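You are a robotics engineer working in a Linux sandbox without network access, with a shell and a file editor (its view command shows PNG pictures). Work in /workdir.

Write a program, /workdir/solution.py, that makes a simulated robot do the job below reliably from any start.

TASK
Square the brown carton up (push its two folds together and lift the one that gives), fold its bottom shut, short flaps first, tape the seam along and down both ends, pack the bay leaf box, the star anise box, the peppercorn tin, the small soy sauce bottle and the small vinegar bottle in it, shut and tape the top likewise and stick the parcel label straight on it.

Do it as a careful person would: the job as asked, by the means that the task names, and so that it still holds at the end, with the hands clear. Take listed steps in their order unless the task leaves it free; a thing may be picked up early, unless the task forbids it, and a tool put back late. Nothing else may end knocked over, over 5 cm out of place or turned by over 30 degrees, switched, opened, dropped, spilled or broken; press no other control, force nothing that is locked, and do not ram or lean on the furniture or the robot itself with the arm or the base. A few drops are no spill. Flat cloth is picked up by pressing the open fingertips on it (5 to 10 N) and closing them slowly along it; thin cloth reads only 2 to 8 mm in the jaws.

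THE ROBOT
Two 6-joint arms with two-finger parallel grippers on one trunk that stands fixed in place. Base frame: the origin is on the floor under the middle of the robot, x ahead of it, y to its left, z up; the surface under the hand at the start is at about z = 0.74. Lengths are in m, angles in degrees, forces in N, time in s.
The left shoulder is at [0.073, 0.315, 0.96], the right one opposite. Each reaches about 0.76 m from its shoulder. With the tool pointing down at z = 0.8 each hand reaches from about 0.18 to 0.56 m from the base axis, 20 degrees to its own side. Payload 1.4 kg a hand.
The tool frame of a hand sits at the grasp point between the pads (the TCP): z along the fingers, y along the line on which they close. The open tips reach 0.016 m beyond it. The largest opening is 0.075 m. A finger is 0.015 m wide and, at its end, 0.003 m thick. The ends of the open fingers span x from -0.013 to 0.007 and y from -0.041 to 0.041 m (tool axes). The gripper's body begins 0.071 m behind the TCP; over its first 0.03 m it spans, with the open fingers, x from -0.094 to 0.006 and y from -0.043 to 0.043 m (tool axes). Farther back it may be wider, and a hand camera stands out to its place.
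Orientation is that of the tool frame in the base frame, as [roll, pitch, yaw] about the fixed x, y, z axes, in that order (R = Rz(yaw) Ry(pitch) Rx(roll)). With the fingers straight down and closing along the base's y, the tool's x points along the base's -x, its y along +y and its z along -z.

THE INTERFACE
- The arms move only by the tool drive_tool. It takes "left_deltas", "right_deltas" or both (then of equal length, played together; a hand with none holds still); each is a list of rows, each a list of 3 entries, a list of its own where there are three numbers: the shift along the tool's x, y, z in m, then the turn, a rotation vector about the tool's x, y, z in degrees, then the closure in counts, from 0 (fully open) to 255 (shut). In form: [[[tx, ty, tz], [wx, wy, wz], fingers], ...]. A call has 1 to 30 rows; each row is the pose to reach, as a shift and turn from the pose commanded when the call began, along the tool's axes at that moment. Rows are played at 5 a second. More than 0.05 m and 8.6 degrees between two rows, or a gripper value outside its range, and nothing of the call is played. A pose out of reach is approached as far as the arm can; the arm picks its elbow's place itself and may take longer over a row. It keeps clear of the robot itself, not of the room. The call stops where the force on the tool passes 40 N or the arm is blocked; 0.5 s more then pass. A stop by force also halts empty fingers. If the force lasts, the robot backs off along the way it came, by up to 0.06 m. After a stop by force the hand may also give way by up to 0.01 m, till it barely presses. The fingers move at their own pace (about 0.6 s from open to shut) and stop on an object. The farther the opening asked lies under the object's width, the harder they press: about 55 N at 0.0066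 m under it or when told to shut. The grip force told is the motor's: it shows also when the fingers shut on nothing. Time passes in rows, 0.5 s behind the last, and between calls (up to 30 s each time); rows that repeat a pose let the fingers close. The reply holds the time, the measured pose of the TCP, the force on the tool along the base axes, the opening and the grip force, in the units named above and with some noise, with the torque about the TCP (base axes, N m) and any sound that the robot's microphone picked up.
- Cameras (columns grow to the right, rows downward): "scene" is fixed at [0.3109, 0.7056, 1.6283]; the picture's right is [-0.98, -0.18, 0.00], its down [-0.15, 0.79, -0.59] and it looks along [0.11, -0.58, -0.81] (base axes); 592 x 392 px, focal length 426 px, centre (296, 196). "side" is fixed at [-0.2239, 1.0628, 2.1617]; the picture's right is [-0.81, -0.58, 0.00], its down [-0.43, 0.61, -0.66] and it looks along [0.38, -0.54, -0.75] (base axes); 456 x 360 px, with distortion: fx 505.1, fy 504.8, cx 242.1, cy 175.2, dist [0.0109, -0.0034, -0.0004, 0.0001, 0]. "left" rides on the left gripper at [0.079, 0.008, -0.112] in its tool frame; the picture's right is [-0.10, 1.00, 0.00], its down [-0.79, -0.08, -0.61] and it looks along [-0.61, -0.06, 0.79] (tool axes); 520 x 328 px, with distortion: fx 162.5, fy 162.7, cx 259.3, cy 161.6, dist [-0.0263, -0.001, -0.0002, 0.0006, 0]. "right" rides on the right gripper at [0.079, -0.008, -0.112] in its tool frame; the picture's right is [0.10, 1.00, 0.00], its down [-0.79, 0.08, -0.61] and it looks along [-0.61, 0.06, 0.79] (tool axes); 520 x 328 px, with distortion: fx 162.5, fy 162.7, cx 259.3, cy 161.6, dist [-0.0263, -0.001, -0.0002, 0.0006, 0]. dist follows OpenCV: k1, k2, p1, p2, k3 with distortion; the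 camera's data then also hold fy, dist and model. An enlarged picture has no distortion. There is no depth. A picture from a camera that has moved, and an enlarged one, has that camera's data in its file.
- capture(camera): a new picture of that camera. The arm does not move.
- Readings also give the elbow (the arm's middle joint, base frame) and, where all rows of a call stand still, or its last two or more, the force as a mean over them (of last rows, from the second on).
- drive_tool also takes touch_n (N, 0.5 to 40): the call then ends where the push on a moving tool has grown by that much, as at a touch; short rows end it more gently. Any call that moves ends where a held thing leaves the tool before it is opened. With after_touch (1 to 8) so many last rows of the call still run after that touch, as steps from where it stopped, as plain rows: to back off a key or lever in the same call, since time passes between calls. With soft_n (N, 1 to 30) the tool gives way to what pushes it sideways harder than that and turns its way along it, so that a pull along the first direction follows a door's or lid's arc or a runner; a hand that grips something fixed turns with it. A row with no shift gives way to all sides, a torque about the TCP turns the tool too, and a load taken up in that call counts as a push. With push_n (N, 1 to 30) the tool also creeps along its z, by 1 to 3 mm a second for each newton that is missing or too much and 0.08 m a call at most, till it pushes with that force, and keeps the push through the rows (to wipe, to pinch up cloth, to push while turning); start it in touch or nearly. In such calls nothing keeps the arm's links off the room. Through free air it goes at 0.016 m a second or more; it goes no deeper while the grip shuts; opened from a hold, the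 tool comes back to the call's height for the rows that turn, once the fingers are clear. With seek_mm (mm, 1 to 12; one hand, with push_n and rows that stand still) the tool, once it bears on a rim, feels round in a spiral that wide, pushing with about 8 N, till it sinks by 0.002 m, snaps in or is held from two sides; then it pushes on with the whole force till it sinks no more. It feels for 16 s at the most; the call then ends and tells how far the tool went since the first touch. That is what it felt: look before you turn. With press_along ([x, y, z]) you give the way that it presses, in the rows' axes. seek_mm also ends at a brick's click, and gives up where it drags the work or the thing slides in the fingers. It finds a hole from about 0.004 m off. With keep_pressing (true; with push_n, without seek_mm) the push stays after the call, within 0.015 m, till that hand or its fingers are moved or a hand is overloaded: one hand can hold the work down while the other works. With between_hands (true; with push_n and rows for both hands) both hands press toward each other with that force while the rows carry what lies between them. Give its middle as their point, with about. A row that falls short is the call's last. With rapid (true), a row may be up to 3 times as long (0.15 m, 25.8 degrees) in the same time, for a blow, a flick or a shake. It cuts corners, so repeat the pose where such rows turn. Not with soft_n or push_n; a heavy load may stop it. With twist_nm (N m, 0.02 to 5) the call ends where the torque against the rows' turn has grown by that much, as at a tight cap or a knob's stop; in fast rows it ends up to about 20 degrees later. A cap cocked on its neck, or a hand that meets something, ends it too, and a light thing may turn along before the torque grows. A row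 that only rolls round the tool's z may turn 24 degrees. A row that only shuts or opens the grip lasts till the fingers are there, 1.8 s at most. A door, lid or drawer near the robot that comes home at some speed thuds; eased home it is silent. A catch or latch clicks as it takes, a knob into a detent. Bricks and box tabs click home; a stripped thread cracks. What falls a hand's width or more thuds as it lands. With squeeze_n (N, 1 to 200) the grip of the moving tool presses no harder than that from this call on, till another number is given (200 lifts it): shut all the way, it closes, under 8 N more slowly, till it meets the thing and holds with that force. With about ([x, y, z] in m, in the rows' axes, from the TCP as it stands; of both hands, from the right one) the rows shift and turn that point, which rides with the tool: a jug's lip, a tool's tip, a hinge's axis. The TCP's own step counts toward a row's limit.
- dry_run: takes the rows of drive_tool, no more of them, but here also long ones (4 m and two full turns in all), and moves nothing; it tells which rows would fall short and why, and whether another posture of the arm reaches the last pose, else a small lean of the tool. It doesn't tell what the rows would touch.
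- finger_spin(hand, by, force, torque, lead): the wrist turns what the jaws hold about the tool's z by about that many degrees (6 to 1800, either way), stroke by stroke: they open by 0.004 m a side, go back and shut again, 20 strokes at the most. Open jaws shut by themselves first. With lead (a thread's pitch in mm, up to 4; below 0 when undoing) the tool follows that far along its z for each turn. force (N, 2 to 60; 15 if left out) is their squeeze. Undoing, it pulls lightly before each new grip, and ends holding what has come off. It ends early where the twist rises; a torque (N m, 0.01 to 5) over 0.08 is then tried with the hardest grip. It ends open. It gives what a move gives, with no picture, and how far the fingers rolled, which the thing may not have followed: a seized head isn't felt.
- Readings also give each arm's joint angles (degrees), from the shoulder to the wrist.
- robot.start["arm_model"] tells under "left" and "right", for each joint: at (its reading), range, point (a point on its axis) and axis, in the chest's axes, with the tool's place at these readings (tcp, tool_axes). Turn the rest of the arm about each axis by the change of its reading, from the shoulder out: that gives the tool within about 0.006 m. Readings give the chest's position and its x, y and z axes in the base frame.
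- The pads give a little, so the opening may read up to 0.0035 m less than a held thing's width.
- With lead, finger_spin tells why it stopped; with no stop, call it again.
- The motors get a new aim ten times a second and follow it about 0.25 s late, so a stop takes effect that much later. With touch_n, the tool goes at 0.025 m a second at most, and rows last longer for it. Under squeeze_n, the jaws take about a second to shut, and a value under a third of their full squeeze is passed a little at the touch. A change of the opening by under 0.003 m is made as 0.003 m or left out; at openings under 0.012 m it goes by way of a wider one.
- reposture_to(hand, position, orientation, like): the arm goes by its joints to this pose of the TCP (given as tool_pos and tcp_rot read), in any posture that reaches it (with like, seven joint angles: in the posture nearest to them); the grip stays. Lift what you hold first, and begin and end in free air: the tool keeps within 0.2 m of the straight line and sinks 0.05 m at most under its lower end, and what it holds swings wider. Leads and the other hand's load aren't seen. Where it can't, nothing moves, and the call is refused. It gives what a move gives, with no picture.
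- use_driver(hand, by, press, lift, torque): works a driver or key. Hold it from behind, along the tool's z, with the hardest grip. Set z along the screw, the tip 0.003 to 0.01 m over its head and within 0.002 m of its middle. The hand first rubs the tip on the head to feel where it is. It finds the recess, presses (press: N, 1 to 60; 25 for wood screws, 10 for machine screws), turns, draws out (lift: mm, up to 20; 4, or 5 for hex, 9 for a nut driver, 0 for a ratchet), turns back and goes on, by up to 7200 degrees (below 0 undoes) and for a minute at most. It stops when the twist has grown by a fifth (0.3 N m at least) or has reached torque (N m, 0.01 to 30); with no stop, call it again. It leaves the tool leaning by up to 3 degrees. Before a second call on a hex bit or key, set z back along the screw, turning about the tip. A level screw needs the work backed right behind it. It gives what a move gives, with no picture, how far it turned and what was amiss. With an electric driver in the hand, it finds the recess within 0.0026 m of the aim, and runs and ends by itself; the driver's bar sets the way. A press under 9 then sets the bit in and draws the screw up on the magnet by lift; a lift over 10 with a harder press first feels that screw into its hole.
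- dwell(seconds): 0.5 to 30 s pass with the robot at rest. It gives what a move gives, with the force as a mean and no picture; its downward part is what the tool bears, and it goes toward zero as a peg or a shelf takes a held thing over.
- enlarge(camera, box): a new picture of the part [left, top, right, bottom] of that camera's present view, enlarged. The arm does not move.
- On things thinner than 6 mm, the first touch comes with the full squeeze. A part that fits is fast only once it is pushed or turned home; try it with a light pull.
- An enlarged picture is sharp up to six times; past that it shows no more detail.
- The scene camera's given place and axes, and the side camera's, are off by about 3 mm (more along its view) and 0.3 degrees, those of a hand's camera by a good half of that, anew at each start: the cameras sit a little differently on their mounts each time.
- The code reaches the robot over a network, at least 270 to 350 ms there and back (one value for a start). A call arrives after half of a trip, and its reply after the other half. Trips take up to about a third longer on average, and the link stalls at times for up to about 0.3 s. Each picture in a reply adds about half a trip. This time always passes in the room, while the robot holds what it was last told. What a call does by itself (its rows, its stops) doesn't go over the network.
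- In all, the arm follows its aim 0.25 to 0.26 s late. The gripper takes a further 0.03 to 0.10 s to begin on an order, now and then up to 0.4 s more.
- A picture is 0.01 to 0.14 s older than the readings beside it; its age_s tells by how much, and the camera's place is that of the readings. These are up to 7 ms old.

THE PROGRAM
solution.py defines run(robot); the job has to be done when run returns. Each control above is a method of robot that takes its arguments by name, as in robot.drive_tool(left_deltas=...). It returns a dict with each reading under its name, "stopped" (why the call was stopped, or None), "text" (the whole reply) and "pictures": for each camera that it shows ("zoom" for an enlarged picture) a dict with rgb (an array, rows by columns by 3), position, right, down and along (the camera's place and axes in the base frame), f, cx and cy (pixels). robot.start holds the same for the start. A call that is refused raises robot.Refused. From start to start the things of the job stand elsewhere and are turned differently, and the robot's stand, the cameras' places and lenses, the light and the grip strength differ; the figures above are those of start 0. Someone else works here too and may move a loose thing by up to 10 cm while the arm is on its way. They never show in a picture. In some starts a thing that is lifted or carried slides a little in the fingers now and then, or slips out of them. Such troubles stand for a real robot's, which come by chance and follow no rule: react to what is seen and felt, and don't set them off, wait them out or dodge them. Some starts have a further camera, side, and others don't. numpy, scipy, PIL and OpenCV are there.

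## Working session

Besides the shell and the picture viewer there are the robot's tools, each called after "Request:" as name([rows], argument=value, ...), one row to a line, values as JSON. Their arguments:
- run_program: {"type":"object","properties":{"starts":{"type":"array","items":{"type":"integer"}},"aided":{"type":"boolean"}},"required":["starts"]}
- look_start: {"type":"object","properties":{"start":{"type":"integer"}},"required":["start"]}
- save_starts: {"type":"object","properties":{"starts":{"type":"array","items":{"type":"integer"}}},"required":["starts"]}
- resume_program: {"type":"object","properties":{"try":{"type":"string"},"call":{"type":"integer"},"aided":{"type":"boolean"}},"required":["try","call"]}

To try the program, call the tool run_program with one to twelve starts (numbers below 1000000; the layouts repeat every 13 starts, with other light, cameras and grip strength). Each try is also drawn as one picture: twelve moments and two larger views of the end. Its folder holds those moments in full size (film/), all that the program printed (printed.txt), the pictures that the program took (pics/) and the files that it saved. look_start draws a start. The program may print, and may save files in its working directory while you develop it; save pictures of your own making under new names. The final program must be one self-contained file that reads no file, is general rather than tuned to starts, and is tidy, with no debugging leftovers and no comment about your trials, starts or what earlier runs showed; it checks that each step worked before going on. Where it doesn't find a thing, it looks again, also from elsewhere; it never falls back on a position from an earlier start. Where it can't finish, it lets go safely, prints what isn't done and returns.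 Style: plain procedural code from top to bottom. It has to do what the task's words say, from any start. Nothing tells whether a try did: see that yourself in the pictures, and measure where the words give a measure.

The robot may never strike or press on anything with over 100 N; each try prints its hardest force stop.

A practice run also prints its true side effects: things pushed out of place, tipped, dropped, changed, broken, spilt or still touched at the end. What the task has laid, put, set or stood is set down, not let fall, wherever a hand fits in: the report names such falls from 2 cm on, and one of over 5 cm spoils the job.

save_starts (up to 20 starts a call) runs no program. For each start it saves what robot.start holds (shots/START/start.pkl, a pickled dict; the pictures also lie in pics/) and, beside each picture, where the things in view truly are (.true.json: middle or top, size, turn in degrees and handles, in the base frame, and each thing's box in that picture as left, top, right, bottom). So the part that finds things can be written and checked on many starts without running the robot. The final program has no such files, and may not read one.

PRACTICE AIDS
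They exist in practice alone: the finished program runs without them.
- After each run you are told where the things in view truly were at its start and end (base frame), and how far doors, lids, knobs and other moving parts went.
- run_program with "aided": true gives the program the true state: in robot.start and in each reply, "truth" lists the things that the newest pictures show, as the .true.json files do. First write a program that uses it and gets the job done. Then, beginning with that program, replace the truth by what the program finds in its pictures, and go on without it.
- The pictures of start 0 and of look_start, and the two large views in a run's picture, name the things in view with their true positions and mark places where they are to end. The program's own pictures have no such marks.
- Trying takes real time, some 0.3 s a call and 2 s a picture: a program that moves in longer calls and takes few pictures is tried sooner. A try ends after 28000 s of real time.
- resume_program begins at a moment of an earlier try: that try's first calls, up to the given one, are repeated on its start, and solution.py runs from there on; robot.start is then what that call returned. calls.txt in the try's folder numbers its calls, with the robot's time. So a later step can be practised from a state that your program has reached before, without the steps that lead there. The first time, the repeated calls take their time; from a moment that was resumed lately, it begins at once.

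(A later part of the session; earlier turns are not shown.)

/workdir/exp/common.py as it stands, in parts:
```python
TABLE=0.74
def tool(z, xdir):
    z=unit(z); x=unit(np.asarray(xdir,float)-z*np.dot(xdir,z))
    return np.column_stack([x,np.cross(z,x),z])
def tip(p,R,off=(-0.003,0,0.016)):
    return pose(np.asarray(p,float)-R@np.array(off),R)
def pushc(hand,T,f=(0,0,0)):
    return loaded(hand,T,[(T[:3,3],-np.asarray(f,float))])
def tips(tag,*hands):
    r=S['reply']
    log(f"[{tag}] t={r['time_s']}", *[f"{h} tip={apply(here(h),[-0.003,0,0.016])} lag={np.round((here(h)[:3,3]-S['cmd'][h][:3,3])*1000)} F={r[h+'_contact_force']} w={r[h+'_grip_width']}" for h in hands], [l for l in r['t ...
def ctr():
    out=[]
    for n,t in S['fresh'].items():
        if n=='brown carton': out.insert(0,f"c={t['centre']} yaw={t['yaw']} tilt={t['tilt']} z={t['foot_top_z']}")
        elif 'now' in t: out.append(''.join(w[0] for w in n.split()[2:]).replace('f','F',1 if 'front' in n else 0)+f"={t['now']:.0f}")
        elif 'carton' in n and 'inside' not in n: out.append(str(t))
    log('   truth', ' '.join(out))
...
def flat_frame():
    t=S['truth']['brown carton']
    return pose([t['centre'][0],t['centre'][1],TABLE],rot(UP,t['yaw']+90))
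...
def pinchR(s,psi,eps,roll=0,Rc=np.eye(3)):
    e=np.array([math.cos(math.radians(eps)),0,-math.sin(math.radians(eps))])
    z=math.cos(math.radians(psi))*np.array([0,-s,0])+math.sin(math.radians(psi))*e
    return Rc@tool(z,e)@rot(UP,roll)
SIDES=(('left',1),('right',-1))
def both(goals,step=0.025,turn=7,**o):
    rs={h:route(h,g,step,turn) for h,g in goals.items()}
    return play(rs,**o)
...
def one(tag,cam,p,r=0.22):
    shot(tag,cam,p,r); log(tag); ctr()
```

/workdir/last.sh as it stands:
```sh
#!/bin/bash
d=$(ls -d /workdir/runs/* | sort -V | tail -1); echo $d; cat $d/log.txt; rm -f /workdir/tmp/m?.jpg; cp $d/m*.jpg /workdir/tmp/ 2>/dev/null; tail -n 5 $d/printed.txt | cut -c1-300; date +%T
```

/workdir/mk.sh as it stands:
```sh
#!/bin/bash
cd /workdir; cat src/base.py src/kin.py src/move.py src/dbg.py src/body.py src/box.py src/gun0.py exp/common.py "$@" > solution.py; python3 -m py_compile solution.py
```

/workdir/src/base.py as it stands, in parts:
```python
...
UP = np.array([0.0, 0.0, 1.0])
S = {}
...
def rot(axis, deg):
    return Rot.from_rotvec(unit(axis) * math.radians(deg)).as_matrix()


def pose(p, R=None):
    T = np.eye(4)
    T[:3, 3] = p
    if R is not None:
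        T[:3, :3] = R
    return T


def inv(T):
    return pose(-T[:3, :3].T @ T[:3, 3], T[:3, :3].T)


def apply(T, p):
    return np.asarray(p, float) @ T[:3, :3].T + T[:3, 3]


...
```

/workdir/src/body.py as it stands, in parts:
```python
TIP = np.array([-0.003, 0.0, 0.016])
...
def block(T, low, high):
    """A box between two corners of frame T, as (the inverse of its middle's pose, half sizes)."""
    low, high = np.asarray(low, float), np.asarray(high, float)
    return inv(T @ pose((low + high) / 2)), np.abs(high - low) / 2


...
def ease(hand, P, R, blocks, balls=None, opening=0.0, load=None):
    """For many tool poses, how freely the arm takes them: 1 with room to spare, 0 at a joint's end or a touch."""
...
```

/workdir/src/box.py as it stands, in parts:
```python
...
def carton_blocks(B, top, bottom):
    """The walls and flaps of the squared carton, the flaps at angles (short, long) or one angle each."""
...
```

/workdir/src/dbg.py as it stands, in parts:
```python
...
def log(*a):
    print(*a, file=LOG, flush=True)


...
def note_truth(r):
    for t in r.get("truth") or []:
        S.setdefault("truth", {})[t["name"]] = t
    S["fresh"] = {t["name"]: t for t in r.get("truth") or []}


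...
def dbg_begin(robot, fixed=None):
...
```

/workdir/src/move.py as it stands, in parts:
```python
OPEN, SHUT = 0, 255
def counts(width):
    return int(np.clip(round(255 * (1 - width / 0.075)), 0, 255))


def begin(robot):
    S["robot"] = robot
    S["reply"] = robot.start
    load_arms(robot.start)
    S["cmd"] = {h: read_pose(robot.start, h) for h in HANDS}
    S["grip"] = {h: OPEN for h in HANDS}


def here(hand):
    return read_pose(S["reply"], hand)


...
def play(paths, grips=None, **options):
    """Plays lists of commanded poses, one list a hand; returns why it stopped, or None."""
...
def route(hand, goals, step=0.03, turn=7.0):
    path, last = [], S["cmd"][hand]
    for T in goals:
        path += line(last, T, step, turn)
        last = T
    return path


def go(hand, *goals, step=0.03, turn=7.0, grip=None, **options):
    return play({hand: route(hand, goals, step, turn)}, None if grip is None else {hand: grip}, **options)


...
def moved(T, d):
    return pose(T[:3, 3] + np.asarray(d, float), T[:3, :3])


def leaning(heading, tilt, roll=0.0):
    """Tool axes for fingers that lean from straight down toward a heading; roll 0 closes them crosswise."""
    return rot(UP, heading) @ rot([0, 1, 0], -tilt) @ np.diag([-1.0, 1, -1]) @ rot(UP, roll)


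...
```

Request:
run_program(starts=[0], aided=true)

```text
start 0: the program ran to its end; ended at 155 s after 72 calls; force stops 0; side effects: padala carton left is still touched; picture: runs/029_start0/film.png
truly, at the start (base frame, m): brown carton middle [0.419, 0.047, 0.742], turned -91.0 degrees; bay leaf box middle [0.67, 0.404, 0.76], turned 139.0 degrees; brown carton inside top [0.375, 0.048, 0.818], turned -91.0 degrees; star anise box middle [0.585, 0.306, 0.764], turned 139.0 degrees; peppercorn tin middle [0.497, 0.33, 0.772], turned 139.0 degrees; small soy sauce bottle middle [0.633, 0.49, 0.784], turned 139.0 degrees; small vinegar bottle middle [0.564, 0.41, 0.784], turned 139.0 degrees; parcel label middle [0.461, -0.459, 0.815], turned -94.0 degrees; label feeder middle [0.487, -0.461, 0.777], turned -94.0 degrees; red tape gun middle [0.469, -0.287, 0.769], turned -4.0 degrees; brown carton right bottom flap middle [0.33, -0.136, 0.744], turned to -0.0 degrees (shut 90.0, open 0.0); brown carton back bottom flap middle [0.327, -0.101, 0.751], turned to 0.0 degrees (shut 90.0, open 0.0); brown carton back wall middle [0.416, -0.103, 0.751], turned to 178.0 degrees (shut 90.0, open 0.0); brown carton back top flap middle [0.504, -0.105, 0.751], turned to 0.0 degrees (shut 90.0, open 0.0)
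truly, at the end (base frame, m): brown carton middle [0.42, 0.049, 0.742], turned -91.0 degrees; bay leaf box middle [0.67, 0.404, 0.76], turned 139.0 degrees; brown carton inside top [0.376, 0.05, 0.818], turned -91.0 degrees; star anise box middle [0.585, 0.306, 0.764], turned 139.0 degrees; peppercorn tin middle [0.497, 0.33, 0.772], turned 139.0 degrees; small soy sauce bottle middle [0.633, 0.49, 0.784], turned 139.0 degrees; small vinegar bottle middle [0.564, 0.41, 0.784], turned 139.0 degrees; parcel label middle [0.461, -0.459, 0.815], turned -94.0 degrees; brown carton left wall middle [0.421, 0.085, 0.748], turned to 2.1 degrees (shut 90.0, open 0.0); brown carton back wall middle [0.418, -0.1, 0.751], turned to 178.0 degrees (shut 90.0, open 0.0); brown carton left bottom flap middle [0.336, 0.086, 0.748], turned to 0.0 degrees (shut 90.0, open 0.0); brown carton back bottom flap middle [0.329, -0.099, 0.751], turned to 0.0 degrees (shut 90.0, open 0.0); brown carton left top flap middle [0.506, 0.083, 0.748], turned to 0.0 degrees (shut 90.0, open 0.0); brown carton front bottom flap middle [0.331, 0.051, 0.742], turned to 0.0 degrees (shut 90.0, open 0.0); brown carton back top flap middle [0.507, -0.102, 0.751], turned to 0.0 degrees (shut 90.0, open 0.0); brown carton front top flap middle [0.509, 0.048, 0.742], turned to 0.0 degrees (shut 90.0, open 0.0)
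truly, parts that move: brown carton right bottom flap turns from 90 (shut) to 0 (open) degrees: -0 at the start, -0 to -0 on the way, -0 at the end; brown carton back bottom flap turns from 90 (shut) to 0 (open) degrees: 0 at the start, 0 to 0 on the way, 0 at the end; brown carton back wall turns from 90 (shut) to 0 (open) degrees: 178 at the start, 178 to 178 on the way, 178 at the end; brown carton back top flap turns from 90 (shut) to 0 (open) degrees: 0 at the start, 0 to 0 on the way, 0 at the end; brown carton left wall turns from 90 (shut) to 0 (open) degrees: 2 at the start, 2 to 2.1 on the way, 2.1 at the end; brown carton left bottom flap turns from 90 (shut) to 0 (open) degrees: 0 at the start, 0 to 0 on the way, 0 at the end; brown carton left top flap turns from 90 (shut) to 0 (open) degrees: 0 at the start, 0 to 0 on the way, 0 at the end; brown carton front bottom flap turns from 90 (shut) to 0 (open) degrees: 0 at the start, 0 to 0 on the way, 0 at the end
```

```bash
cd /workdir; ./last.sh
```

```text
/workdir/runs/029_start0
end 0 F half diff [-1.6 -1.8  0.8  2.1 -1.4  3.7] [-5.1 -3.1  1.2  2.  -0.4  3.7] mean [ 1.9  0.6 -0.3  0.1 -0.3 -1.1]
end 15 F half diff [ -2.2  -6.6   0.3  -0.5 -27.7   2.3] [-3.4 -3.2 -0.  -0.  -0.3  0. ] mean [  0.   -4.3  15.8   6.1 -20.2  36.9]
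   truth c=[0.419, 0.048, 0.742] yaw=-92.0 tilt=0 z=[0.74, 0.743] lw=2 bw=178 lbf=0 btf=0 bbf=0 rbf=-0 ltf=0 Fbf=0
outer 0 F half diff [-3.2  1.2  1.  -0.2  1.3  3. ] [-4.4  0.4  1.2 -0.4  2.4  3.5] mean [-0.2 -0.1 -0.3 -1.1 -1.6 -1.8]
outer 15 F half diff [ -4.9   1.5   0.9 -30.6  -1.4   4.6] [-3.4 -0.3  0.1 -0.3 -0.1  0.1] mean [ -3.2  -4.1  18.8 -19.6  15.2  46.8]
   truth c=[0.42, 0.048, 0.742] yaw=-91.0 tilt=0 z=[0.74, 0.743] lw=2 bw=178 lbf=0 bbf=0 rbf=-0 ltf=0 btf=0 Fbf=0
camera side 0 F half diff [-4.9 -3.3  1.   2.8 -2.   3.7] [-4.9 -3.4  0.8  2.9 -0.6  4.3] mean [-0.3  0.1 -0.8 -1.1 -0.6 -0.6]
camera side 15 F half diff [ -3.7  -7.    0.2   0.1 -28.3   2.3] [-1.3 -1.5 -0.3  0.1 -0.2  0.2] mean [ -0.7  -4.4  14.9  -2.6 -22.2  43.6]
   truth c=[0.419, 0.049, 0.742] yaw=-91.0 tilt=0 z=[0.74, 0.743] lw=2 bw=178 lbf=0 btf=0 ltf=0 bbf=0 rbf=-0 Fbf=0
hyp side 0 F half diff [-2.1 -3.2  0.6  0.8 -0.7  2.7] [-1.1 -3.   1.2  1.5 -0.4  3.5] mean [ 0.4  0.2 -0.6 -1.5  0.  -0.8]
hyp side 15 F half diff [  1.7  -4.5  -0.5  -3.  -26.3   1.8] [-0.8 -2.2  0.6 -0.9  0.2 -0.5] mean [-4.3 -3.4 28.1 36.7 -5.9 47.1]
   truth c=[0.42, 0.049, 0.742] yaw=-91.0 tilt=0 z=[0.74, 0.743] bw=178 lw=2 lbf=0 bbf=0 rbf=-0 ltf=0 btf=0 Fbf=0
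open end 0 F half diff [-5.6 -1.8  0.6  0.2  2.8  4.6] [-6.1 -3.1  1.6  0.4  3.5  2.7] mean [ 0.1  0.1 -0.8 -0.7 -1.1 -1.3]
open end 15 F half diff [ -7.5  -0.8  -0.2 -30.2  -2.1   4.2] [-3.8 -2.5  0.2 -0.6  0.1 -0.1] mean [ -2.7  -0.4  15.4 -21.4   4.8  37. ]
   truth c=[0.42, 0.049, 0.742] yaw=-91.0 tilt=0 z=[0.74, 0.743] lw=2 bw=178 lbf=0 bbf=0 rbf=-0 ltf=0 Fbf=0 btf=0
13:19:49
```

```bash
cd /workdir
cat >> exp/common.py <<'EOF'
def short_grip(eps,w=0.0,deep=0.015):
    c,s=math.cos(math.radians(eps)),math.sin(math.radians(eps))
    return pose([0.11175,w,-0.1205+deep],tool([0,-s,c],[0,c,s]))
def stand_path(c0,yaw0,c1,yaw1,n=30,lift=0.012):
    out=[]
    for i in range(n+1):
        s=i/n; a=90*s; sy=s*s*(3-2*s)
        h=0.1265*math.sin(math.radians(a))+0.0785*math.cos(math.radians(a))+lift*min(1,4*s)
        xy=np.array(c0[:2])+(np.array(c1[:2])-c0[:2])*s
        out.append(pose([*xy,TABLE+h],rot(UP,yaw0+(yaw1-yaw0)*sy)@rot([0,1,0],a)@np.array([[0,0,1.],[1,0,0],[0,1,0]])))
    return out
EOF
cat > tmp/t7.py <<'EOF'
exec(open('/workdir/tmp/lib.py').read())
bl=[block(np.eye(4),[0.22,-1,0.6],[1.2,1,TABLE])]
def sc(Ts,bl,op=0.0):
    P=np.array([T[:3,3] for T in Ts]); R=np.array([T[:3,:3] for T in Ts])
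    return ''.join(str(int(k)) if k>0 else '.' for k in np.clip(ease('left',P,R,bl,opening=op)*10,0,9))
for c0 in ((0.39,0.0),(0.42,0.03),(0.40,0.18),(0.5,0.0),(0.5,0.18)):
  for eps in (40,50,60,70):
    G=short_grip(eps); B=stand_path(c0,0,c0,0)[0]
    s=sc([B@G@pose([0,0,-d]) for d in (0.07,0.05,0.03,0)],bl+carton_blocks(B,(0,0),(0,0)),0.035)
    print(c0,eps,s,*[sc([B@G for B in stand_path(c0,0,(0.43,0.0),y,12)],bl) for y in (45,70,90,130,180)])
EOF
python3 tmp/t7.py
```

```text
(0.39, 0.0) 40 .... ..03579630... ..18999656999 ..09997559999 ...9960..7999 ...98........
(0.39, 0.0) 50 .... ...02463..... ..15998668999 ..39998799999 .079996799999 .06993.....19
(0.39, 0.0) 60 .... .....02...... ...2696569999 ..05998999999 ..49999999999 ..89999999999
(0.39, 0.0) 70 .... ............. ....264369999 ...2798999999 ..08999999999 ..59999999999
(0.42, 0.03) 40 .... ....147620... ...2999656999 ...7998559999 ..39981..7999 ..699........
(0.42, 0.03) 50 .... .....132..... ...0598557999 ...4998799999 ..19996799999 ..6994.....29
(0.42, 0.03) 60 .... ............. ....276458999 ...1898999999 ...8999999999 ..39999999999
(0.42, 0.03) 70 .... ............. .....32249999 ....487999999 ...4999999999 ...9999999999
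(0.4, 0.18) 40 .... ......0330... .....79766999 ....699779999 ...5997569999 ...997.......
(0.4, 0.18) 50 .... ............. .....38657999 ....299899999 ...0999999999 ...9997899899
(0.4, 0.18) 60 .... ............. ......5347999 .....78899999 ....999999999 ...6999999999
(0.4, 0.18) 70 .... ............. ......0015999 .....25899999 ....599999999 ...1999999999
(0.5, 0.0) 40 .... .....1451.... ....498424899 ...1995227999 ...895....999 ..198........
(0.5, 0.0) 50 .... ......10..... ....286336999 ....795479999 ...6962289999 ...99.......9
(0.5, 0.0) 60 .... ............. .....43137999 ....475699999 ...4977999999 ...9942..6999
(0.5, 0.0) 70 .... ............. .....1..17999 ....143799999 ...1989999999 ...8999999999
(0.5, 0.18) 40 .... .......02.... .....19645899 .....99659999 ....996239999 ...495.......
(0.5, 0.18) 50 .... ............. ......5435999 .....68689999 ....798899999 ...19842..179
(0.5, 0.18) 60 .... ............. ......1114999 .....26699999 ....399999999 ....999999999
(0.5, 0.18) 70 .... ............. .........3999 ......2599999 ....099999999 ....999999999
```

```bash
cd /workdir; cat >> exp/common.py <<'EOF'
def tipz(h): return apply(here(h),[-0.003,0,0.016])[2]-TABLE
def peek(cam='scene'):
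    note_truth(S['robot'].capture(camera=cam))
def shear():
    f=S['fresh']
    for n in ('left','right'):
        if f'brown carton {n} wall' in f: return f[f'brown carton {n} wall']['now']
    return 180-f['brown carton back wall']['now']
def square_up(hold=120):
    robot=S['robot']; U=-0.02
    C=flat_frame(); Rc=C[:3,:3]; S['C']=C
    RL=Rc@tool([0.3,-0.9,-1],[-1,0,0]); RR=Rc@tool([0.3,0.65,-1],[-1,0,0])
    def L(v,w): return tip(apply(C,[U,v,w]),RL)
    def R(v,w): return tip(apply(C,[U,v,w]),RR)
    play({'left':route('left',[L(0.13,0.15),L(0.13,0.03)],0.025),'right':route('right',[R(-0.25,0.15),R(-0.27,0.03)],0.025)},{'left':SHUT,'right':SHUT})
    play({'left':route('left',[L(0.13,-0.006)],0.008),'right':route('right',[R(-0.275,-0.006)],0.008)}); tips('down','left','right')
    zl,zr=tipz('left'),tipz('right'); d=C[:3,1]; h=0.008
    play({'left':route('left',[L(0.125,zl+0.002),L(0.104,zl)],0.005),'right':route('right',[R(-0.275,zr+h+0.003),R(-0.266,zr+h+0.003)],0.005)})
    for k in range(3):
        go('right',moved(S['cmd']['right'],0.006*d+UP*(zr+h-tipz('right'))))
    log('h',tipz('right')-zr); tips('touch','left','right')
    TL,TR=here('left'),here('right')
    play({'left':route('left',[pushc('left',TL,-6*d-2*UP)],0.005),'right':route('right',[pushc('right',TR,7*d)],0.005)})
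    for f in (13,18,24):
        play({'right':route('right',[pushc('right',moved(TR,0.035*UP+0.002*d),f*d-0.05*f*UP)],0.008),'left':route('left',[pushc('left',TL,-0.85*f*d-2*UP)],0.008)})
        peek(); th=shear(); log('f',f,th)
        if th>5: break
    def arc(a): return pose(TR[:3,3]+0.15*(1-math.cos(math.radians(a)))*d+(0.15*math.sin(math.radians(a))-0.005-0.012*min(a,90)/90)*UP,rot(Rc[:,0],min(a,70)*0.3)@TR[:3,:3])
    A=np.arange(17.5,121,2.5)
    path=[pushc('right',arc(a),max(3,8-a*0.05)*(d*math.cos(math.radians(min(a,40)*0.6))-UP*math.sin(math.radians(min(a,40)*0.6)))) for a in A]
    lpath=[pushc('left',tip(apply(TL,[-0.003,0,0.016]),rot(Rc[:,0],-np.clip(a-60,0,12))@TL[:3,:3]),-4*d-3*UP) for a in A]
    play({'right':path,'left':lpath}); tips('over','left','right'); peek(); ctr()
    for k in range(0,hold,30): robot.dwell(seconds=30)
    play({'right':[arc(a) for a in np.arange(115,35,-5)]}); peek(); ctr()
EOF
cat > exp/t3.py <<'EOF'

def run(robot):
    begin(robot); dbg_begin(robot)
    square_up(120)
    C=flat_frame(); Rc=C[:3,:3]; c=apply(C,[0,0,0.0785])
    both({h:[moved(S['cmd'][h],[0,s*0.03,0.06])] for h,s in SIDES})
    def P(s,u,v,z,psi,eps): return tip(c+Rc@[u,s*v,z],pinchR(s,psi,eps,180,Rc))
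    U=0.0; W=counts(0.06); psi=32
    both({h:[P(s,U,0.18,0.08,psi,45),P(s,U,0.14,0.0,psi,32)] for h,s in SIDES},grips={'left':W,'right':W}); tips('near','left','right')
    both({h:[P(s,U,0.118,0.0,psi,32)] for h,s in SIDES},0.005); tips('touch','left','right')
    F=7
    def Q(h,s,u,z,psi,eps): return pushc(h,P(s,u,0.1135,z,psi,eps),Rc@[0,-s*F,0.5])
    for z,a in ((0,0),(0.015,0),(0.04,0),(0.08,0),(0.1,15),(0.1,35),(0.1,55),(0.1,75),(0.09,90)):
        both({h:[Q(h,s,U,z,psi,32+a)] for h,s in SIDES},0.005,3); tips(f'{z} {a}','left','right')
        one(f'{z} {a}','scene',c+[0,0,0.05])
EOF
./mk.sh exp/t3.py
```

```text
(no output)
```

Request:
run_program(starts=[13,26], aided=true)

```text
start 13: the program ran to its end; ended at 187 s after 41 calls; force stops 0; side effects: none; picture: runs/030_start13/film.png
truly, at the start (base frame, m): brown carton middle [0.419, 0.047, 0.742], turned -91.0 degrees; bay leaf box middle [0.67, 0.404, 0.76], turned 139.0 degrees; brown carton inside top [0.375, 0.048, 0.818], turned -91.0 degrees; star anise box middle [0.585, 0.306, 0.764], turned 139.0 degrees; peppercorn tin middle [0.497, 0.33, 0.772], turned 139.0 degrees; small soy sauce bottle middle [0.633, 0.49, 0.784], turned 139.0 degrees; small vinegar bottle middle [0.564, 0.411, 0.784], turned 139.0 degrees; parcel label middle [0.461, -0.459, 0.815], turned -94.0 degrees; brown carton back bottom flap middle [0.327, -0.1, 0.751], turned to 0.0 degrees (shut 90.0, open 0.0); brown carton front bottom flap middle [0.331, 0.049, 0.742], turned to 0.0 degrees (shut 90.0, open 0.0); brown carton left bottom flap middle [0.335, 0.084, 0.748], turned to 0.0 degrees (shut 90.0, open 0.0); brown carton back wall middle [0.416, -0.103, 0.751], turned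 to 178.0 degrees (shut 90.0, open 0.0); brown carton left wall middle [0.42, 0.082, 0.748], turned to 2.0 degrees (shut 90.0, open 0.0); brown carton back top flap middle [0.504, -0.105, 0.751], turned to 0.0 degrees (shut 90.0, open 0.0); brown carton front top flap middle [0.508, 0.045, 0.742], turned to 0.0 degrees (shut 90.0, open 0.0); brown carton left top flap middle [0.505, 0.08, 0.748], turned to 0.0 degrees (shut 90.0, open 0.0)
truly, at the end (base frame, m): brown carton middle [0.425, 0.068, 0.742], turned -91.0 degrees; bay leaf box middle [0.67, 0.404, 0.76], turned 139.0 degrees; brown carton inside top [0.381, 0.069, 0.818], turned -91.0 degrees; star anise box middle [0.585, 0.306, 0.764], turned 139.0 degrees; peppercorn tin middle [0.497, 0.33, 0.772], turned 139.0 degrees; small soy sauce bottle middle [0.633, 0.49, 0.784], turned 139.0 degrees; small vinegar bottle middle [0.564, 0.411, 0.784], turned 139.0 degrees; parcel label middle [0.461, -0.459, 0.815], turned -94.0 degrees; brown carton left wall middle [0.427, 0.163, 0.817], turned to 76.7 degrees (shut 90.0, open 0.0); brown carton back wall middle [0.425, 0.034, 0.891], turned to 103.3 degrees (shut 90.0, open 0.0); brown carton right wall middle [0.423, -0.061, 0.816], turned to 76.7 degrees (shut 90.0, open 0.0); brown carton left top flap middle [0.511, 0.162, 0.817], turned to -0.0 degrees (shut 90.0, open 0.0); brown carton back top flap middle [0.514, 0.033, 0.891], turned to 0.1 degrees (shut 90.0, open 0.0); brown carton right top flap middle [0.508, -0.062, 0.816], turned to 0.0 degrees (shut 90.0, open 0.0); brown carton left bottom flap middle [0.342, 0.164, 0.817], turned to -0.0 degrees (shut 90.0, open 0.0); brown carton right bottom flap middle [0.339, -0.06, 0.816], turned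 to 0.0 degrees (shut 90.0, open 0.0)
truly, parts that move: brown carton back bottom flap turns from 90 (shut) to 0 (open) degrees: 0 at the start, 0 to 0.1 on the way, 0.1 at the end; brown carton front bottom flap turns from 90 (shut) to 0 (open) degrees: 0 at the start, 0 to 0 on the way, 0 at the end; brown carton left bottom flap turns from 90 (shut) to 0 (open) degrees: 0 at the start, 0 to 0 on the way, -0 at the end; brown carton back wall turns from 90 (shut) to 0 (open) degrees: 178 at the start, 49.5 to 178 on the way, 103.3 at the end; brown carton left wall turns from 90 (shut) to 0 (open) degrees: 2 at the start, 2 to 130.5 on the way, 76.7 at the end; brown carton back top flap turns from 90 (shut) to 0 (open) degrees: 0 at the start, 0 to 0.1 on the way, 0.1 at the end; brown carton front top flap turns from 90 (shut) to 0 (open) degrees: 0 at the start, 0 to 0.4 on the way, 0.4 at the end; brown carton left top flap turns from 90 (shut) to 0 (open) degrees: 0 at the start, 0 to 0 on the way, -0 at the end

start 26: the program ran to its end; ended at 187 s after 41 calls; force stops 0; side effects: none; picture: runs/030_start26/film.png
truly, at the start (base frame, m): brown carton middle [0.419, 0.047, 0.742], turned -91.0 degrees; bay leaf box middle [0.67, 0.404, 0.76], turned 139.0 degrees; brown carton inside top [0.375, 0.048, 0.818], turned -91.0 degrees; star anise box middle [0.585, 0.306, 0.764], turned 139.0 degrees; peppercorn tin middle [0.497, 0.33, 0.772], turned 139.0 degrees; small soy sauce bottle middle [0.633, 0.49, 0.784], turned 139.0 degrees; small vinegar bottle middle [0.564, 0.41, 0.784], turned 139.0 degrees; parcel label middle [0.461, -0.459, 0.815], turned -94.0 degrees; brown carton back bottom flap middle [0.327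, -0.101, 0.751], turned to 0.0 degrees (shut 90.0, open 0.0); brown carton front bottom flap middle [0.331, 0.049, 0.742], turned to 0.0 degrees (shut 90.0, open 0.0); brown carton left bottom flap middle [0.335, 0.084, 0.748], turned to 0.0 degrees (shut 90.0, open 0.0); brown carton back wall middle [0.416, -0.103, 0.751], turned to 178.0 degrees (shut 90.0, open 0.0); brown carton left wall middle [0.42, 0.082, 0.748], turned to 2.0 degrees (shut 90.0, open 0.0); brown carton back top flap middle [0.504, -0.105, 0.751], turned to 0.0 degrees (shut 90.0, open 0.0); brown carton front top flap middle [0.508, 0.045, 0.742], turned to 0.0 degrees (shut 90.0, open 0.0); brown carton left top flap middle [0.505, 0.08, 0.748], turned to 0.0 degrees (shut 90.0, open 0.0)
truly, at the end (base frame, m): brown carton middle [0.421, 0.064, 0.742], turned -89.0 degrees; bay leaf box middle [0.67, 0.404, 0.76], turned 139.0 degrees; brown carton inside top [0.377, 0.063, 0.818], turned -89.0 degrees; star anise box middle [0.585, 0.306, 0.764], turned 139.0 degrees; peppercorn tin middle [0.497, 0.33, 0.772], turned 139.0 degrees; small soy sauce bottle middle [0.633, 0.49, 0.784], turned 139.0 degrees; small vinegar bottle middle [0.564, 0.41, 0.784], turned 139.0 degrees; parcel label middle [0.461, -0.459, 0.815], turned -94.0 degrees; brown carton left wall middle [0.42, 0.158, 0.817], turned to 76.3 degrees (shut 90.0, open 0.0); brown carton right wall middle [0.423, -0.065, 0.816], turned to 76.3 degrees (shut 90.0, open 0.0); brown carton back wall middle [0.422, 0.029, 0.891], turned to 103.7 degrees (shut 90.0, open 0.0); brown carton left top flap middle [0.505, 0.16, 0.817], turned to -0.0 degrees (shut 90.0, open 0.0); brown carton right top flap middle [0.508, -0.064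, 0.816], turned to -0.0 degrees (shut 90.0, open 0.0); brown carton back top flap middle [0.511, 0.03, 0.891], turned to 0.1 degrees (shut 90.0, open 0.0); brown carton left bottom flap middle [0.335, 0.157, 0.817], turned to -0.0 degrees (shut 90.0, open 0.0); brown carton right bottom flap middle [0.339, -0.067, 0.816], turned to 0.0 degrees (shut 90.0, open 0.0)
truly, parts that move: brown carton back bottom flap turns from 90 (shut) to 0 (open) degrees: 0 at the start, 0 to 0.1 on the way, 0.1 at the end; brown carton front bottom flap turns from 90 (shut) to 0 (open) degrees: 0 at the start, 0 to 0.2 on the way, 0.2 at the end; brown carton left bottom flap turns from 90 (shut) to 0 (open) degrees: 0 at the start, 0 to 0 on the way, -0 at the end; brown carton back wall turns from 90 (shut) to 0 (open) degrees: 178 at the start, 48.6 to 178 on the way, 103.7 at the end; brown carton left wall turns from 90 (shut) to 0 (open) degrees: 2 at the start, 2 to 131.4 on the way, 76.3 at the end; brown carton back top flap turns from 90 (shut) to 0 (open) degrees: 0 at the start, 0 to 0.1 on the way, 0.1 at the end; brown carton front top flap turns from 90 (shut) to 0 (open) degrees: 0 at the start, 0 to 0.3 on the way, 0.3 at the end; brown carton left top flap turns from 90 (shut) to 0 (open) degrees: 0 at the start, 0 to 0 on the way, -0 at the end
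```

```bash
cd /workdir; for d in runs/030* runs/031*; do echo $d; cut -c1-210 $d/log.txt; done
```

```text
runs/030_start13
[down] t=6.7 left tip=[0.4021 0.1777 0.7488] lag=[ 1.  1. 15.] F=[-5.3, 4.5, 10.5] w=0.0 right tip=[ 0.396  -0.2275  0.7422] lag=[2. 0. 8.] F=[-1.9, -0.2, 4.5] w=0.0 
h 0.006572615090692291
[touch] t=12.4 left tip=[0.404  0.1574 0.7509] lag=[3. 6. 2.] F=[1.9, 5.5, 3.7] w=0.0 right tip=[ 0.3928 -0.2129  0.7488] lag=[ -2. -12.  -5.] F=[1.1, -5.7, 0.5] w=0.0 
f 13 2.0
f 18 14.9
[over] t=28.4 left tip=[0.4021 0.1611 0.7507] lag=[6. 9. 5.] F=[-1.5, 3.4, 3.0] w=0.0 right tip=[0.3954 0.0186 0.8768] lag=[ 2. -3. 11.] F=[-2.5, -3.3, 2.4] w=0.0 
   truth c=[0.42, 0.037, 0.748] yaw=-91.0 tilt=3 z=[0.74, 0.757] lw=128 rw=128 lbf=0 rbf=-0 ltf=-0 bw=52 rtf=-0 bbf=0
   truth c=[0.42, 0.033, 0.742] yaw=-91.0 tilt=0 z=[0.74, 0.743] lw=83 lbf=-0 rbf=0 ltf=-0 Fbf=0 Ftf=0 bw=97
[near] t=161.6 left tip=[0.4238 0.174  0.8254] lag=[1. 1. 7.] F=[0.2, 1.0, 0.7] w=0.06 right tip=[ 0.4184 -0.1093  0.8211] lag=[ 1. -2.  3.] F=[0.5, -2.5, 3.4] w=0.06 
[touch] t=163.4 left tip=[0.426  0.1548 0.8223] lag=[4. 4. 4.] F=[0.2, 2.2, 2.5] w=0.06 right tip=[ 0.4191 -0.0883  0.8194] lag=[ 1. -3.  1.] F=[-1.4, -3.0, 3.3] w=0.06 
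[0 0] t=165.2 left tip=[0.4256 0.15   0.8207] lag=[14. 16. -2.] F=[-0.2, 9.9, 0.7] w=0.06 right tip=[ 0.4194 -0.0839  0.8206] lag=[ 11. -16.  -5.] F=[-1.3, -8.7, 2.3] w=0.06 
0 0
   truth c=[0.427, 0.027, 0.742] yaw=-93.0 tilt=0 z=[0.74, 0.744] lw=92 rw=92 rbf=0 lbf=-0 ltf=-0 rtf=0 bw=88 Fbf=0
[0.015 0] t=167.3 left tip=[0.4256 0.1505 0.8317] lag=[14. 16. -6.] F=[2.2, 7.2, -5.0] w=0.06 right tip=[ 0.4213 -0.0839  0.8321] lag=[ 13. -16.  -8.] F=[0.7, -7.7, -2.0] w=0.06 
0.015 0
   truth c=[0.431, 0.026, 0.747] yaw=-94.0 tilt=3 z=[0.74, 0.755] rw=90 lw=90 lbf=-0 rbf=0 rtf=0 ltf=-0 bw=90 bbf=0
[0.04 0] t=169.8 left tip=[0.4265 0.1499 0.857 ] lag=[15. 16. -6.] F=[1.7, 6.1, -3.8] w=0.06 right tip=[ 0.4227 -0.0813  0.8625] lag=[ 14. -14.  -3.] F=[2.0, -7.6, -3.7] w=0.06 
0.04 0
   truth c=[0.431, 0.028, 0.763] yaw=-93.0 tilt=11 z=[0.74, 0.785] rw=81 lw=81 rbf=0 lbf=-0 rtf=0 ltf=-0 bw=99 bbf=0
[0.08 0] t=172.8 left tip=[0.4205 0.1423 0.8965] lag=[ 9.  8. -7.] F=[2.4, 2.4, -3.0] w=0.06 right tip=[ 0.4196 -0.0772  0.9029] lag=[ 12. -10.  -3.] F=[2.0, -3.3, -1.6] w=0.06 
0.08 0
   truth c=[0.422, 0.03, 0.783] yaw=-91.0 tilt=22 z=[0.74, 0.825] rw=68 lw=68 rbf=0 rtf=0 ltf=-0 lbf=-0 bw=112 bbf=0
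[0.1 15] t=175.3 left tip=[0.412 0.138 0.919] lag=[-0.  5. -6.] F=[-0.1, 1.1, -2.7] w=0.06 right tip=[ 0.4106 -0.0736  0.9195] lag=[ 2. -6. -7.] F=[1.4, -1.6, -1.6] w=0.06 
0.1 15
   truth c=[0.429, 0.035, 0.789] yaw=-86.0 tilt=25 z=[0.74, 0.837] rw=62 rbf=0 lw=62 rtf=0 bw=118 lbf=-0 ltf=-0 bbf=0
[0.1 35] t=178.1 left tip=[0.4133 0.1347 0.9292] lag=[-1.  2.  3.] F=[-2.1, 0.4, 0.1] w=0.06 right tip=[ 0.4114 -0.0692  0.9289] lag=[ 1. -2.  1.] F=[-3.6, 0.4, 0.5] w=0.06 
0.1 35
   truth c=[0.425, 0.068, 0.742] yaw=-91.0 tilt=0 z=[0.74, 0.743] lw=77 bw=103 lbf=-0 bbf=0 rbf=0 ltf=-0 btf=0 rtf=0
[0.1 55] t=180.8 left tip=[0.4165 0.1336 0.9298] lag=[-0.  1.  3.] F=[-5.4, -1.7, 0.5] w=0.06 right tip=[ 0.4103 -0.0676  0.9275] lag=[-2. -1. -1.] F=[-4.4, 0.5, -0.1] w=0.06 
0.1 55
   truth c=[0.425, 0.068, 0.742] yaw=-91.0 tilt=0 z=[0.74, 0.743] bw=103 lw=77 lbf=-0 bbf=0 rbf=0 ltf=-0 btf=0 rtf=0
[0.1 75] t=183.4 left tip=[0.4178 0.1334 0.9287] lag=[-1.  1.  2.] F=[-4.3, -1.7, 0.8] w=0.06 right tip=[ 0.4119 -0.0659  0.9278] lag=[-2.  1. -0.] F=[-5.1, 1.6, 0.8] w=0.06 
0.1 75
   truth c=[0.425, 0.068, 0.742] yaw=-91.0 tilt=0 z=[0.74, 0.743] bw=103 lw=77 bbf=0 lbf=-0 btf=0 ltf=-0 rbf=0 rtf=0
!! margin 0.8302240160308401 [-3.2046 48.7926 81.8701 86.6282 34.3936 83.6805] [-1.3463 48.6865 81.8994 87.1698 31.9987 83.6133]
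[0.09 90] t=186.0 left tip=[0.4241 0.1331 0.919 ] lag=[3. 1. 3.] F=[-4.7, -1.0, 0.6] w=0.06 right tip=[ 0.4141 -0.0659  0.9178] lag=[-1.  1.  1.] F=[-6.8, 1.8, 1.1] w=0.06 
0.09 90
   truth c=[0.425, 0.068, 0.742] yaw=-91.0 tilt=0 z=[0.74, 0.743] lw=77 bw=103 ltf=-0 btf=0 rtf=0 lbf=-0 rbf=0 bbf=0
runs/030_start26
[down] t=6.9 left tip=[0.4053 0.1788 0.749 ] lag=[ 4.  2. 15.] F=[-4.4, 4.9, 9.6] w=0.0 right tip=[ 0.3968 -0.2277  0.742 ] lag=[ 2. -0.  8.] F=[-4.9, 0.9, 7.0] w=0.0 
h 0.006277865242946046
[touch] t=12.5 left tip=[0.4034 0.1573 0.7508] lag=[3. 6. 2.] F=[0.7, 4.9, 3.8] w=0.0 right tip=[ 0.3939 -0.2124  0.7483] lag=[ -1. -11.  -5.] F=[2.8, -5.0, -0.6] w=0.0 
f 13 2.0
f 18 14.5
[over] t=28.6 left tip=[0.4015 0.1607 0.7506] lag=[6. 9. 5.] F=[-0.5, 5.1, 4.6] w=0.0 right tip=[0.3976 0.0198 0.8752] lag=[ 3. -2. 10.] F=[-1.7, -3.2, 3.4] w=0.0 
   truth c=[0.42, 0.036, 0.749] yaw=-91.0 tilt=4 z=[0.74, 0.757] lw=130 lbf=0 bw=50 ltf=-0 rtf=-0 bbf=0 Fbf=0 btf=-0
   truth c=[0.421, 0.033, 0.742] yaw=-90.0 tilt=0 z=[0.74, 0.743] lw=84 lbf=-0 ltf=-0 Fbf=0 Ftf=0 bw=96 bbf=0
[near] t=161.5 left tip=[0.4211 0.1733 0.823 ] lag=[0. 0. 4.] F=[0.4, 1.2, 1.2] w=0.0605 right tip=[ 0.4205 -0.1079  0.8198] lag=[-0. -1.  1.] F=[-1.0, -1.1, 3.8] w=0.0598 
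[touch] t=163.4 left tip=[0.4233 0.1547 0.8219] lag=[2. 4. 3.] F=[-1.4, 3.5, 4.4] w=0.0601 right tip=[ 0.4225 -0.0882  0.8203] lag=[ 1. -3.  2.] F=[-0.2, -2.9, 2.6] w=0.0598 
[0 0] t=165.4 left tip=[0.4238 0.1508 0.8208] lag=[13. 17. -2.] F=[-2.1, 8.9, 3.2] w=0.0605 right tip=[ 0.4225 -0.0832  0.8218] lag=[ 11. -15.  -3.] F=[1.3, -8.7, 0.2] w=0.0598 
0 0
   truth c=[0.426, 0.028, 0.742] yaw=-92.0 tilt=0 z=[0.74, 0.744] lw=92 rbf=0 lbf=-0 ltf=-0 bw=88 Fbf=0 bbf=0 Ftf=0
[0.015 0] t=167.4 left tip=[0.4254 0.151  0.8317] lag=[14. 17. -6.] F=[2.0, 7.2, -3.4] w=0.0605 right tip=[ 0.422  -0.0831  0.8312] lag=[ 11. -15.  -9.] F=[0.9, -8.6, -3.1] w=0.0598 
0.015 0
   truth c=[0.429, 0.027, 0.746] yaw=-93.0 tilt=2 z=[0.74, 0.753] lw=90 lbf=-0 rbf=0 rtf=-0 ltf=-0 bw=90 bbf=0 Fbf=0
[0.04 0] t=169.9 left tip=[0.4248 0.1493 0.8565] lag=[14. 15. -7.] F=[1.1, 6.8, -3.9] w=0.0605 right tip=[ 0.4247 -0.0822  0.862 ] lag=[ 14. -14.  -3.] F=[2.0, -7.3, -3.1] w=0.0598 
0.04 0
   truth c=[0.428, 0.027, 0.762] yaw=-92.0 tilt=11 z=[0.74, 0.784] lw=81 rbf=0 lbf=-0 rtf=-0 ltf=-0 bw=99 bbf=0 btf=0
[0.08 0] t=173.0 left tip=[0.4192 0.1423 0.8981] lag=[ 8.  8. -5.] F=[-0.1, 3.2, -3.2] w=0.0605 right tip=[ 0.423  -0.0775  0.9035] lag=[ 12. -10.  -2.] F=[1.0, -4.5, -3.9] w=0.0601 
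0.08 0
   truth c=[0.422, 0.03, 0.783] yaw=-90.0 tilt=22 z=[0.74, 0.825] rw=67 lw=67 rbf=0 rtf=-0 ltf=-0 lbf=-0 bw=113 bbf=0
[0.1 15] t=175.5 left tip=[0.4109 0.1367 0.9188] lag=[-1.  3. -6.] F=[-0.7, 0.4, -2.6] w=0.0605 right tip=[ 0.4141 -0.0725  0.9193] lag=[ 3. -5. -7.] F=[-0.3, -2.9, -1.8] w=0.0598 
0.1 15
   truth c=[0.429, 0.035, 0.79] yaw=-85.0 tilt=26 z=[0.74, 0.841] rw=61 rbf=0 lw=61 rtf=-0 bw=119 lbf=-0 ltf=-0 bbf=0
[0.1 35] t=178.2 left tip=[0.4127 0.1334 0.9285] lag=[-1.  1.  2.] F=[-3.9, -1.6, 0.5] w=0.0605 right tip=[ 0.4137 -0.0691  0.9279] lag=[ 1. -2. -0.] F=[-3.8, 0.0, 0.4] w=0.0598 
0.1 35
   truth c=[0.421, 0.064, 0.742] yaw=-89.0 tilt=0 z=[0.74, 0.743] lw=76 bw=104 lbf=-0 ltf=-0 bbf=0 btf=0 Fbf=0 Ftf=0
[0.1 55] t=180.8 left tip=[0.4154 0.1334 0.9303] lag=[-1.  1.  3.] F=[-6.2, -1.2, 1.1] w=0.0605 right tip=[ 0.4143 -0.0674  0.9285] lag=[-0. -1.  0.] F=[-3.6, 0.7, -0.2] w=0.0598 
0.1 55
   truth c=[0.421, 0.064, 0.742] yaw=-89.0 tilt=0 z=[0.74, 0.743] lw=76 bw=104 lbf=-0 ltf=-0 bbf=0 btf=0 Fbf=0 Ftf=0
[0.1 75] t=183.5 left tip=[0.4184 0.1328 0.9292] lag=[0. 0. 2.] F=[-3.3, -1.0, 0.4] w=0.0605 right tip=[ 0.4154 -0.0665  0.9278] lag=[-1.  0.  0.] F=[-4.6, 2.8, 0.0] w=0.0598 
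0.1 75
   truth c=[0.421, 0.064, 0.742] yaw=-89.0 tilt=0 z=[0.74, 0.743] lw=76 bw=104 ltf=-0 btf=0 lbf=-0 bbf=0 Ftf=0 Fbf=0
[0.09 90] t=186.0 left tip=[0.421  0.1338 0.9193] lag=[1. 1. 3.] F=[-7.1, -1.9, 2.4] w=0.0605 right tip=[ 0.4166 -0.066   0.9172] lag=[-1.  0.  0.] F=[-3.8, 1.4, 1.3] w=0.0598 
0.09 90
   truth c=[0.421, 0.064, 0.742] yaw=-89.0 tilt=0 z=[0.74, 0.743] lw=76 bw=104 ltf=-0 btf=0 lbf=-0 bbf=0 Ftf=0 Fbf=0
runs/031*cut: 'runs/031*/log.txt': No such file or directory
```

```bash
cd /workdir
cat > exp/f3.py <<'EOF'

def run(robot):
    begin(robot); dbg_begin(robot)
    C=flat_frame(); Rc=C[:3,:3]
    def hold(h,v):
        L=tip(apply(C,[0.0,v,0.008]),leaning(-30 if h=='left' else 30,25))
        go(h,moved(L,0.08*UP),moved(L,0.01*UP),grip=SHUT); go(h,pushc(h,L,-20*UP),step=0.008)
    def drag(h,v,R,g):
        N=7; z=0.008+(0.007 if h=='left' else 0); d=np.array([1,0,0])
        P=lambda s: pushc(h,tip(apply(C,np.array([0,v,z])+s*d),R),-N*UP)
        go(h,tip(apply(C,np.array([0,v,0.05])-0.03*d),R),grip=g); go(h,P(-0.03),step=0.008)
        for s in (0.0,0.03,0.06):
            go(h,P(s),step=0.006); log(h,v,s,'u',np.round(apply(inv(C),apply(here(h),TIP)),4),'F',S['reply'][h+'_contact_force'])
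        go(h,tip(apply(C,[0,v,0.06]),R))
    hold('right',-0.22)
    drag('left',0.07,leaning(-30,10),SHUT); drag('left',-0.03,leaning(-30,15),SHUT); drag('left',0.07,leaning(-90,40,90),counts(0.04))
    go('left',pose([0.4,0.25,0.9],leaning(0,10))); go('right',moved(here('right'),0.08*UP))
    L=tip(apply(C,[-0.09,0.09,0.008]),leaning(-60,45)); go('left',moved(L,0.05*UP),grip=SHUT); go('left',pushc('left',L,-20*UP),step=0.008)
    drag('right',-0.1,leaning(30,20),SHUT); drag('right',0.0,leaning(45,35),SHUT)
    peek(); ctr()
EOF
./mk.sh exp/f3.py
```

```text
(no output)
```

Request:
run_program(starts=[0], aided=true)

```text
start 0: the program ran to its end; ended at 81 s after 37 calls; force stops 1, the hardest at 47 N; side effects: none; picture: runs/031_start0/film.png
truly, at the start (base frame, m): brown carton middle [0.419, 0.047, 0.742], turned -91.0 degrees; bay leaf box middle [0.67, 0.404, 0.76], turned 139.0 degrees; brown carton inside top [0.375, 0.048, 0.818], turned -91.0 degrees; star anise box middle [0.585, 0.306, 0.764], turned 139.0 degrees; peppercorn tin middle [0.497, 0.33, 0.772], turned 139.0 degrees; small soy sauce bottle middle [0.633, 0.49, 0.784], turned 139.0 degrees; small vinegar bottle middle [0.564, 0.41, 0.784], turned 139.0 degrees; parcel label middle [0.461, -0.459, 0.815], turned -94.0 degrees; label feeder middle [0.487, -0.461, 0.777], turned -94.0 degrees; red tape gun middle [0.469, -0.287, 0.769], turned -4.0 degrees; brown carton right bottom flap middle [0.33, -0.136, 0.744], turned to -0.0 degrees (shut 90.0, open 0.0); brown carton back bottom flap middle [0.327, -0.101, 0.751], turned to 0.0 degrees (shut 90.0, open 0.0); brown carton back wall middle [0.416, -0.103, 0.751], turned to 178.0 degrees (shut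 90.0, open 0.0); brown carton back top flap middle [0.504, -0.105, 0.751], turned to 0.0 degrees (shut 90.0, open 0.0)
truly, at the end (base frame, m): brown carton middle [0.522, 0.061, 0.742], turned -93.0 degrees; bay leaf box middle [0.67, 0.404, 0.76], turned 139.0 degrees; brown carton inside top [0.478, 0.063, 0.819], turned -93.0 degrees; star anise box middle [0.585, 0.306, 0.764], turned 139.0 degrees; peppercorn tin middle [0.497, 0.33, 0.772], turned 139.0 degrees; small soy sauce bottle middle [0.633, 0.49, 0.784], turned 139.0 degrees; small vinegar bottle middle [0.564, 0.41, 0.784], turned 139.0 degrees; parcel label middle [0.461, -0.459, 0.815], turned -94.0 degrees; brown carton front bottom flap middle [0.433, 0.065, 0.742], turned to -0.0 degrees (shut 90.0, open 0.0); brown carton left bottom flap middle [0.439, 0.1, 0.748], turned to 0.4 degrees (shut 90.0, open 0.0); brown carton back bottom flap middle [0.426, -0.085, 0.751], turned to 0.4 degrees (shut 90.0, open 0.0); brown carton left wall middle [0.524, 0.096, 0.748], turned to 2.0 degrees (shut 90.0, open 0.0); brown carton right bottom flap middle [0.428, -0.12, 0.744], turned to 0.0 degrees (shut 90.0, open 0.0); brown carton back wall middle [0.515, -0.089, 0.751], turned to 178.0 degrees (shut 90.0, open 0.0); brown carton front top flap middle [0.611, 0.056, 0.742], turned to 0.0 degrees (shut 90.0, open 0.0); brown carton left top flap middle [0.609, 0.092, 0.748], turned to 0.0 degrees (shut 90.0, open 0.0)
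truly, parts that move: brown carton right bottom flap turns from 90 (shut) to 0 (open) degrees: -0 at the start, -0 to 0.1 on the way, 0 at the end; brown carton back bottom flap turns from 90 (shut) to 0 (open) degrees: 0 at the start, 0 to 0.4 on the way, 0.4 at the end; brown carton back wall turns from 90 (shut) to 0 (open) degrees: 178 at the start, 178 to 178 on the way, 178 at the end; brown carton back top flap turns from 90 (shut) to 0 (open) degrees: 0 at the start, -0.1 to 0 on the way, -0.1 at the end; brown carton front bottom flap turns from 90 (shut) to 0 (open) degrees: 0 at the start, -0.1 to 0 on the way, -0 at the end; brown carton front top flap turns from 90 (shut) to 0 (open) degrees: 0 at the start, 0 to 0 on the way, 0 at the end; brown carton left wall turns from 90 (shut) to 0 (open) degrees: 2 at the start, 2 to 2 on the way, 2 at the end; brown carton left bottom flap turns from 90 (shut) to 0 (open) degrees: 0 at the start, 0 to 0.5 on the way, 0.4 at the end
```

```bash
cd /workdir; ./last.sh
```

```text
/workdir/runs/031_start0
left 0.07 0.0 u [-0.0344  0.0769  0.0139] F [-7.4, 0.5, 10.1]
left 0.07 0.03 u [-0.0232  0.0786  0.0134] F [-9.3, 1.7, 8.7]
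left 0.07 0.06 u [0.0054 0.0786 0.013 ] F [-9.1, 1.6, 8.5]
left -0.03 0.0 u [-0.034  -0.0216  0.0166] F [-6.5, 1.7, 10.5]
left -0.03 0.03 u [-0.0323 -0.0202  0.0147] F [-13.7, 4.0, 11.9]
left -0.03 0.06 u [-0.0016 -0.0187  0.0147] F [-14.4, 4.1, 11.8]
!! stopped None ['left hand out of reach, approached as far as the arm can: row 18 (row 18: joint 6 at its end (1 is at the shoulder); short by 0.008 m and 9.0 degrees)']
!! margin -45.57125625747406 [  12.7282   31.1977  132.545     5.783    51.1715 -163.5713] [  12.7282   32.9168  133.5783    8.9897   54.9016 -162.4374]
!! stopped None ['left hand out of reach, approached as far as the arm can: row 1 (row 1: joint 6 at its end (1 is at the shoulder); short by 0.008 m and 3.0 degrees)']
!! margin -46.928462338356525 [  11.6558   35.0378  124.493    10.8475   50.9844 -164.9285] [  11.6558   36.8955  125.5907   13.9395   54.773  -163.7945]
!! stopped None ['left hand out of reach, approached as far as the arm can: row 1 (row 1: joint 6 at its end (1 is at the shoulder); short by 0.006 m and 2.0 degrees)']
left 0.07 0.0 u [-0.0237  0.0445  0.0523] F [1.9, -1.3, -0.1]
!! margin -48.06577959359623 [  10.7614   39.1024  116.0518   15.9413   50.8404 -166.0658] [  10.7614   41.1006  117.2151   18.9365   54.6764 -164.9317]
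!! stopped None ['left hand out of reach, approached as far as the arm can: row 1 (row 1: joint 6 at its end (1 is at the shoulder); short by 0.006 m and 2.0 degrees)']
left 0.07 0.03 u [-0.0237  0.0447  0.0523] F [2.0, -0.3, -0.9]
!! margin -49.03192714279632 [  10.0044   43.4426  107.0952   21.1685   50.7272 -167.0319] [  10.0044   45.5828  108.3251   24.0811   54.6023 -165.8977]
!! stopped None ['left hand out of reach, approached as far as the arm can: row 1 (row 1: joint 6 at its end (1 is at the shoulder); short by 0.005 m and 2.0 degrees)']
left 0.07 0.06 u [-0.0233  0.0437  0.0526] F [-0.8, -0.3, 1.5]
!! stopped None ['left hand out of reach, approached as far as the arm can: row 1 (row 1: joint 6 at its end (1 is at the shoulder); short by 0.007 m and 6.0 degrees)']
!! stopped stopped in row 14 (left hand): the force on the tool passed its limit at 47 N (the readings are from after the stop); the commanded pose is now the measured one []
right -0.1 0.0 u [-0.0389 -0.1115  0.0132] F [-9.9, -2.7, 19.5]
right -0.1 0.03 u [-0.0373 -0.1127  0.0112] F [-10.9, -1.5, 16.8]
right -0.1 0.06 u [-0.0247 -0.1133  0.0099] F [-9.9, -1.5, 18.4]
right 0.0 0.0 u [-0.0168  0.0029  0.021 ] F [-7.9, -5.5, 20.0]
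right 0.0 0.03 u [0.0048 0.0097 0.0205] F [-7.4, -2.3, 17.9]
right 0.0 0.06 u [0.0386 0.0163 0.0209] F [-7.7, -1.8, 15.0]
   truth c=[0.522, 0.061, 0.742] yaw=-93.0 tilt=0 z=[0.74, 0.744] Fbf=-0 lbf=0 bbf=0 lw=2 rbf=0 bw=178 Ftf=0 ltf=0
13:29:19
```

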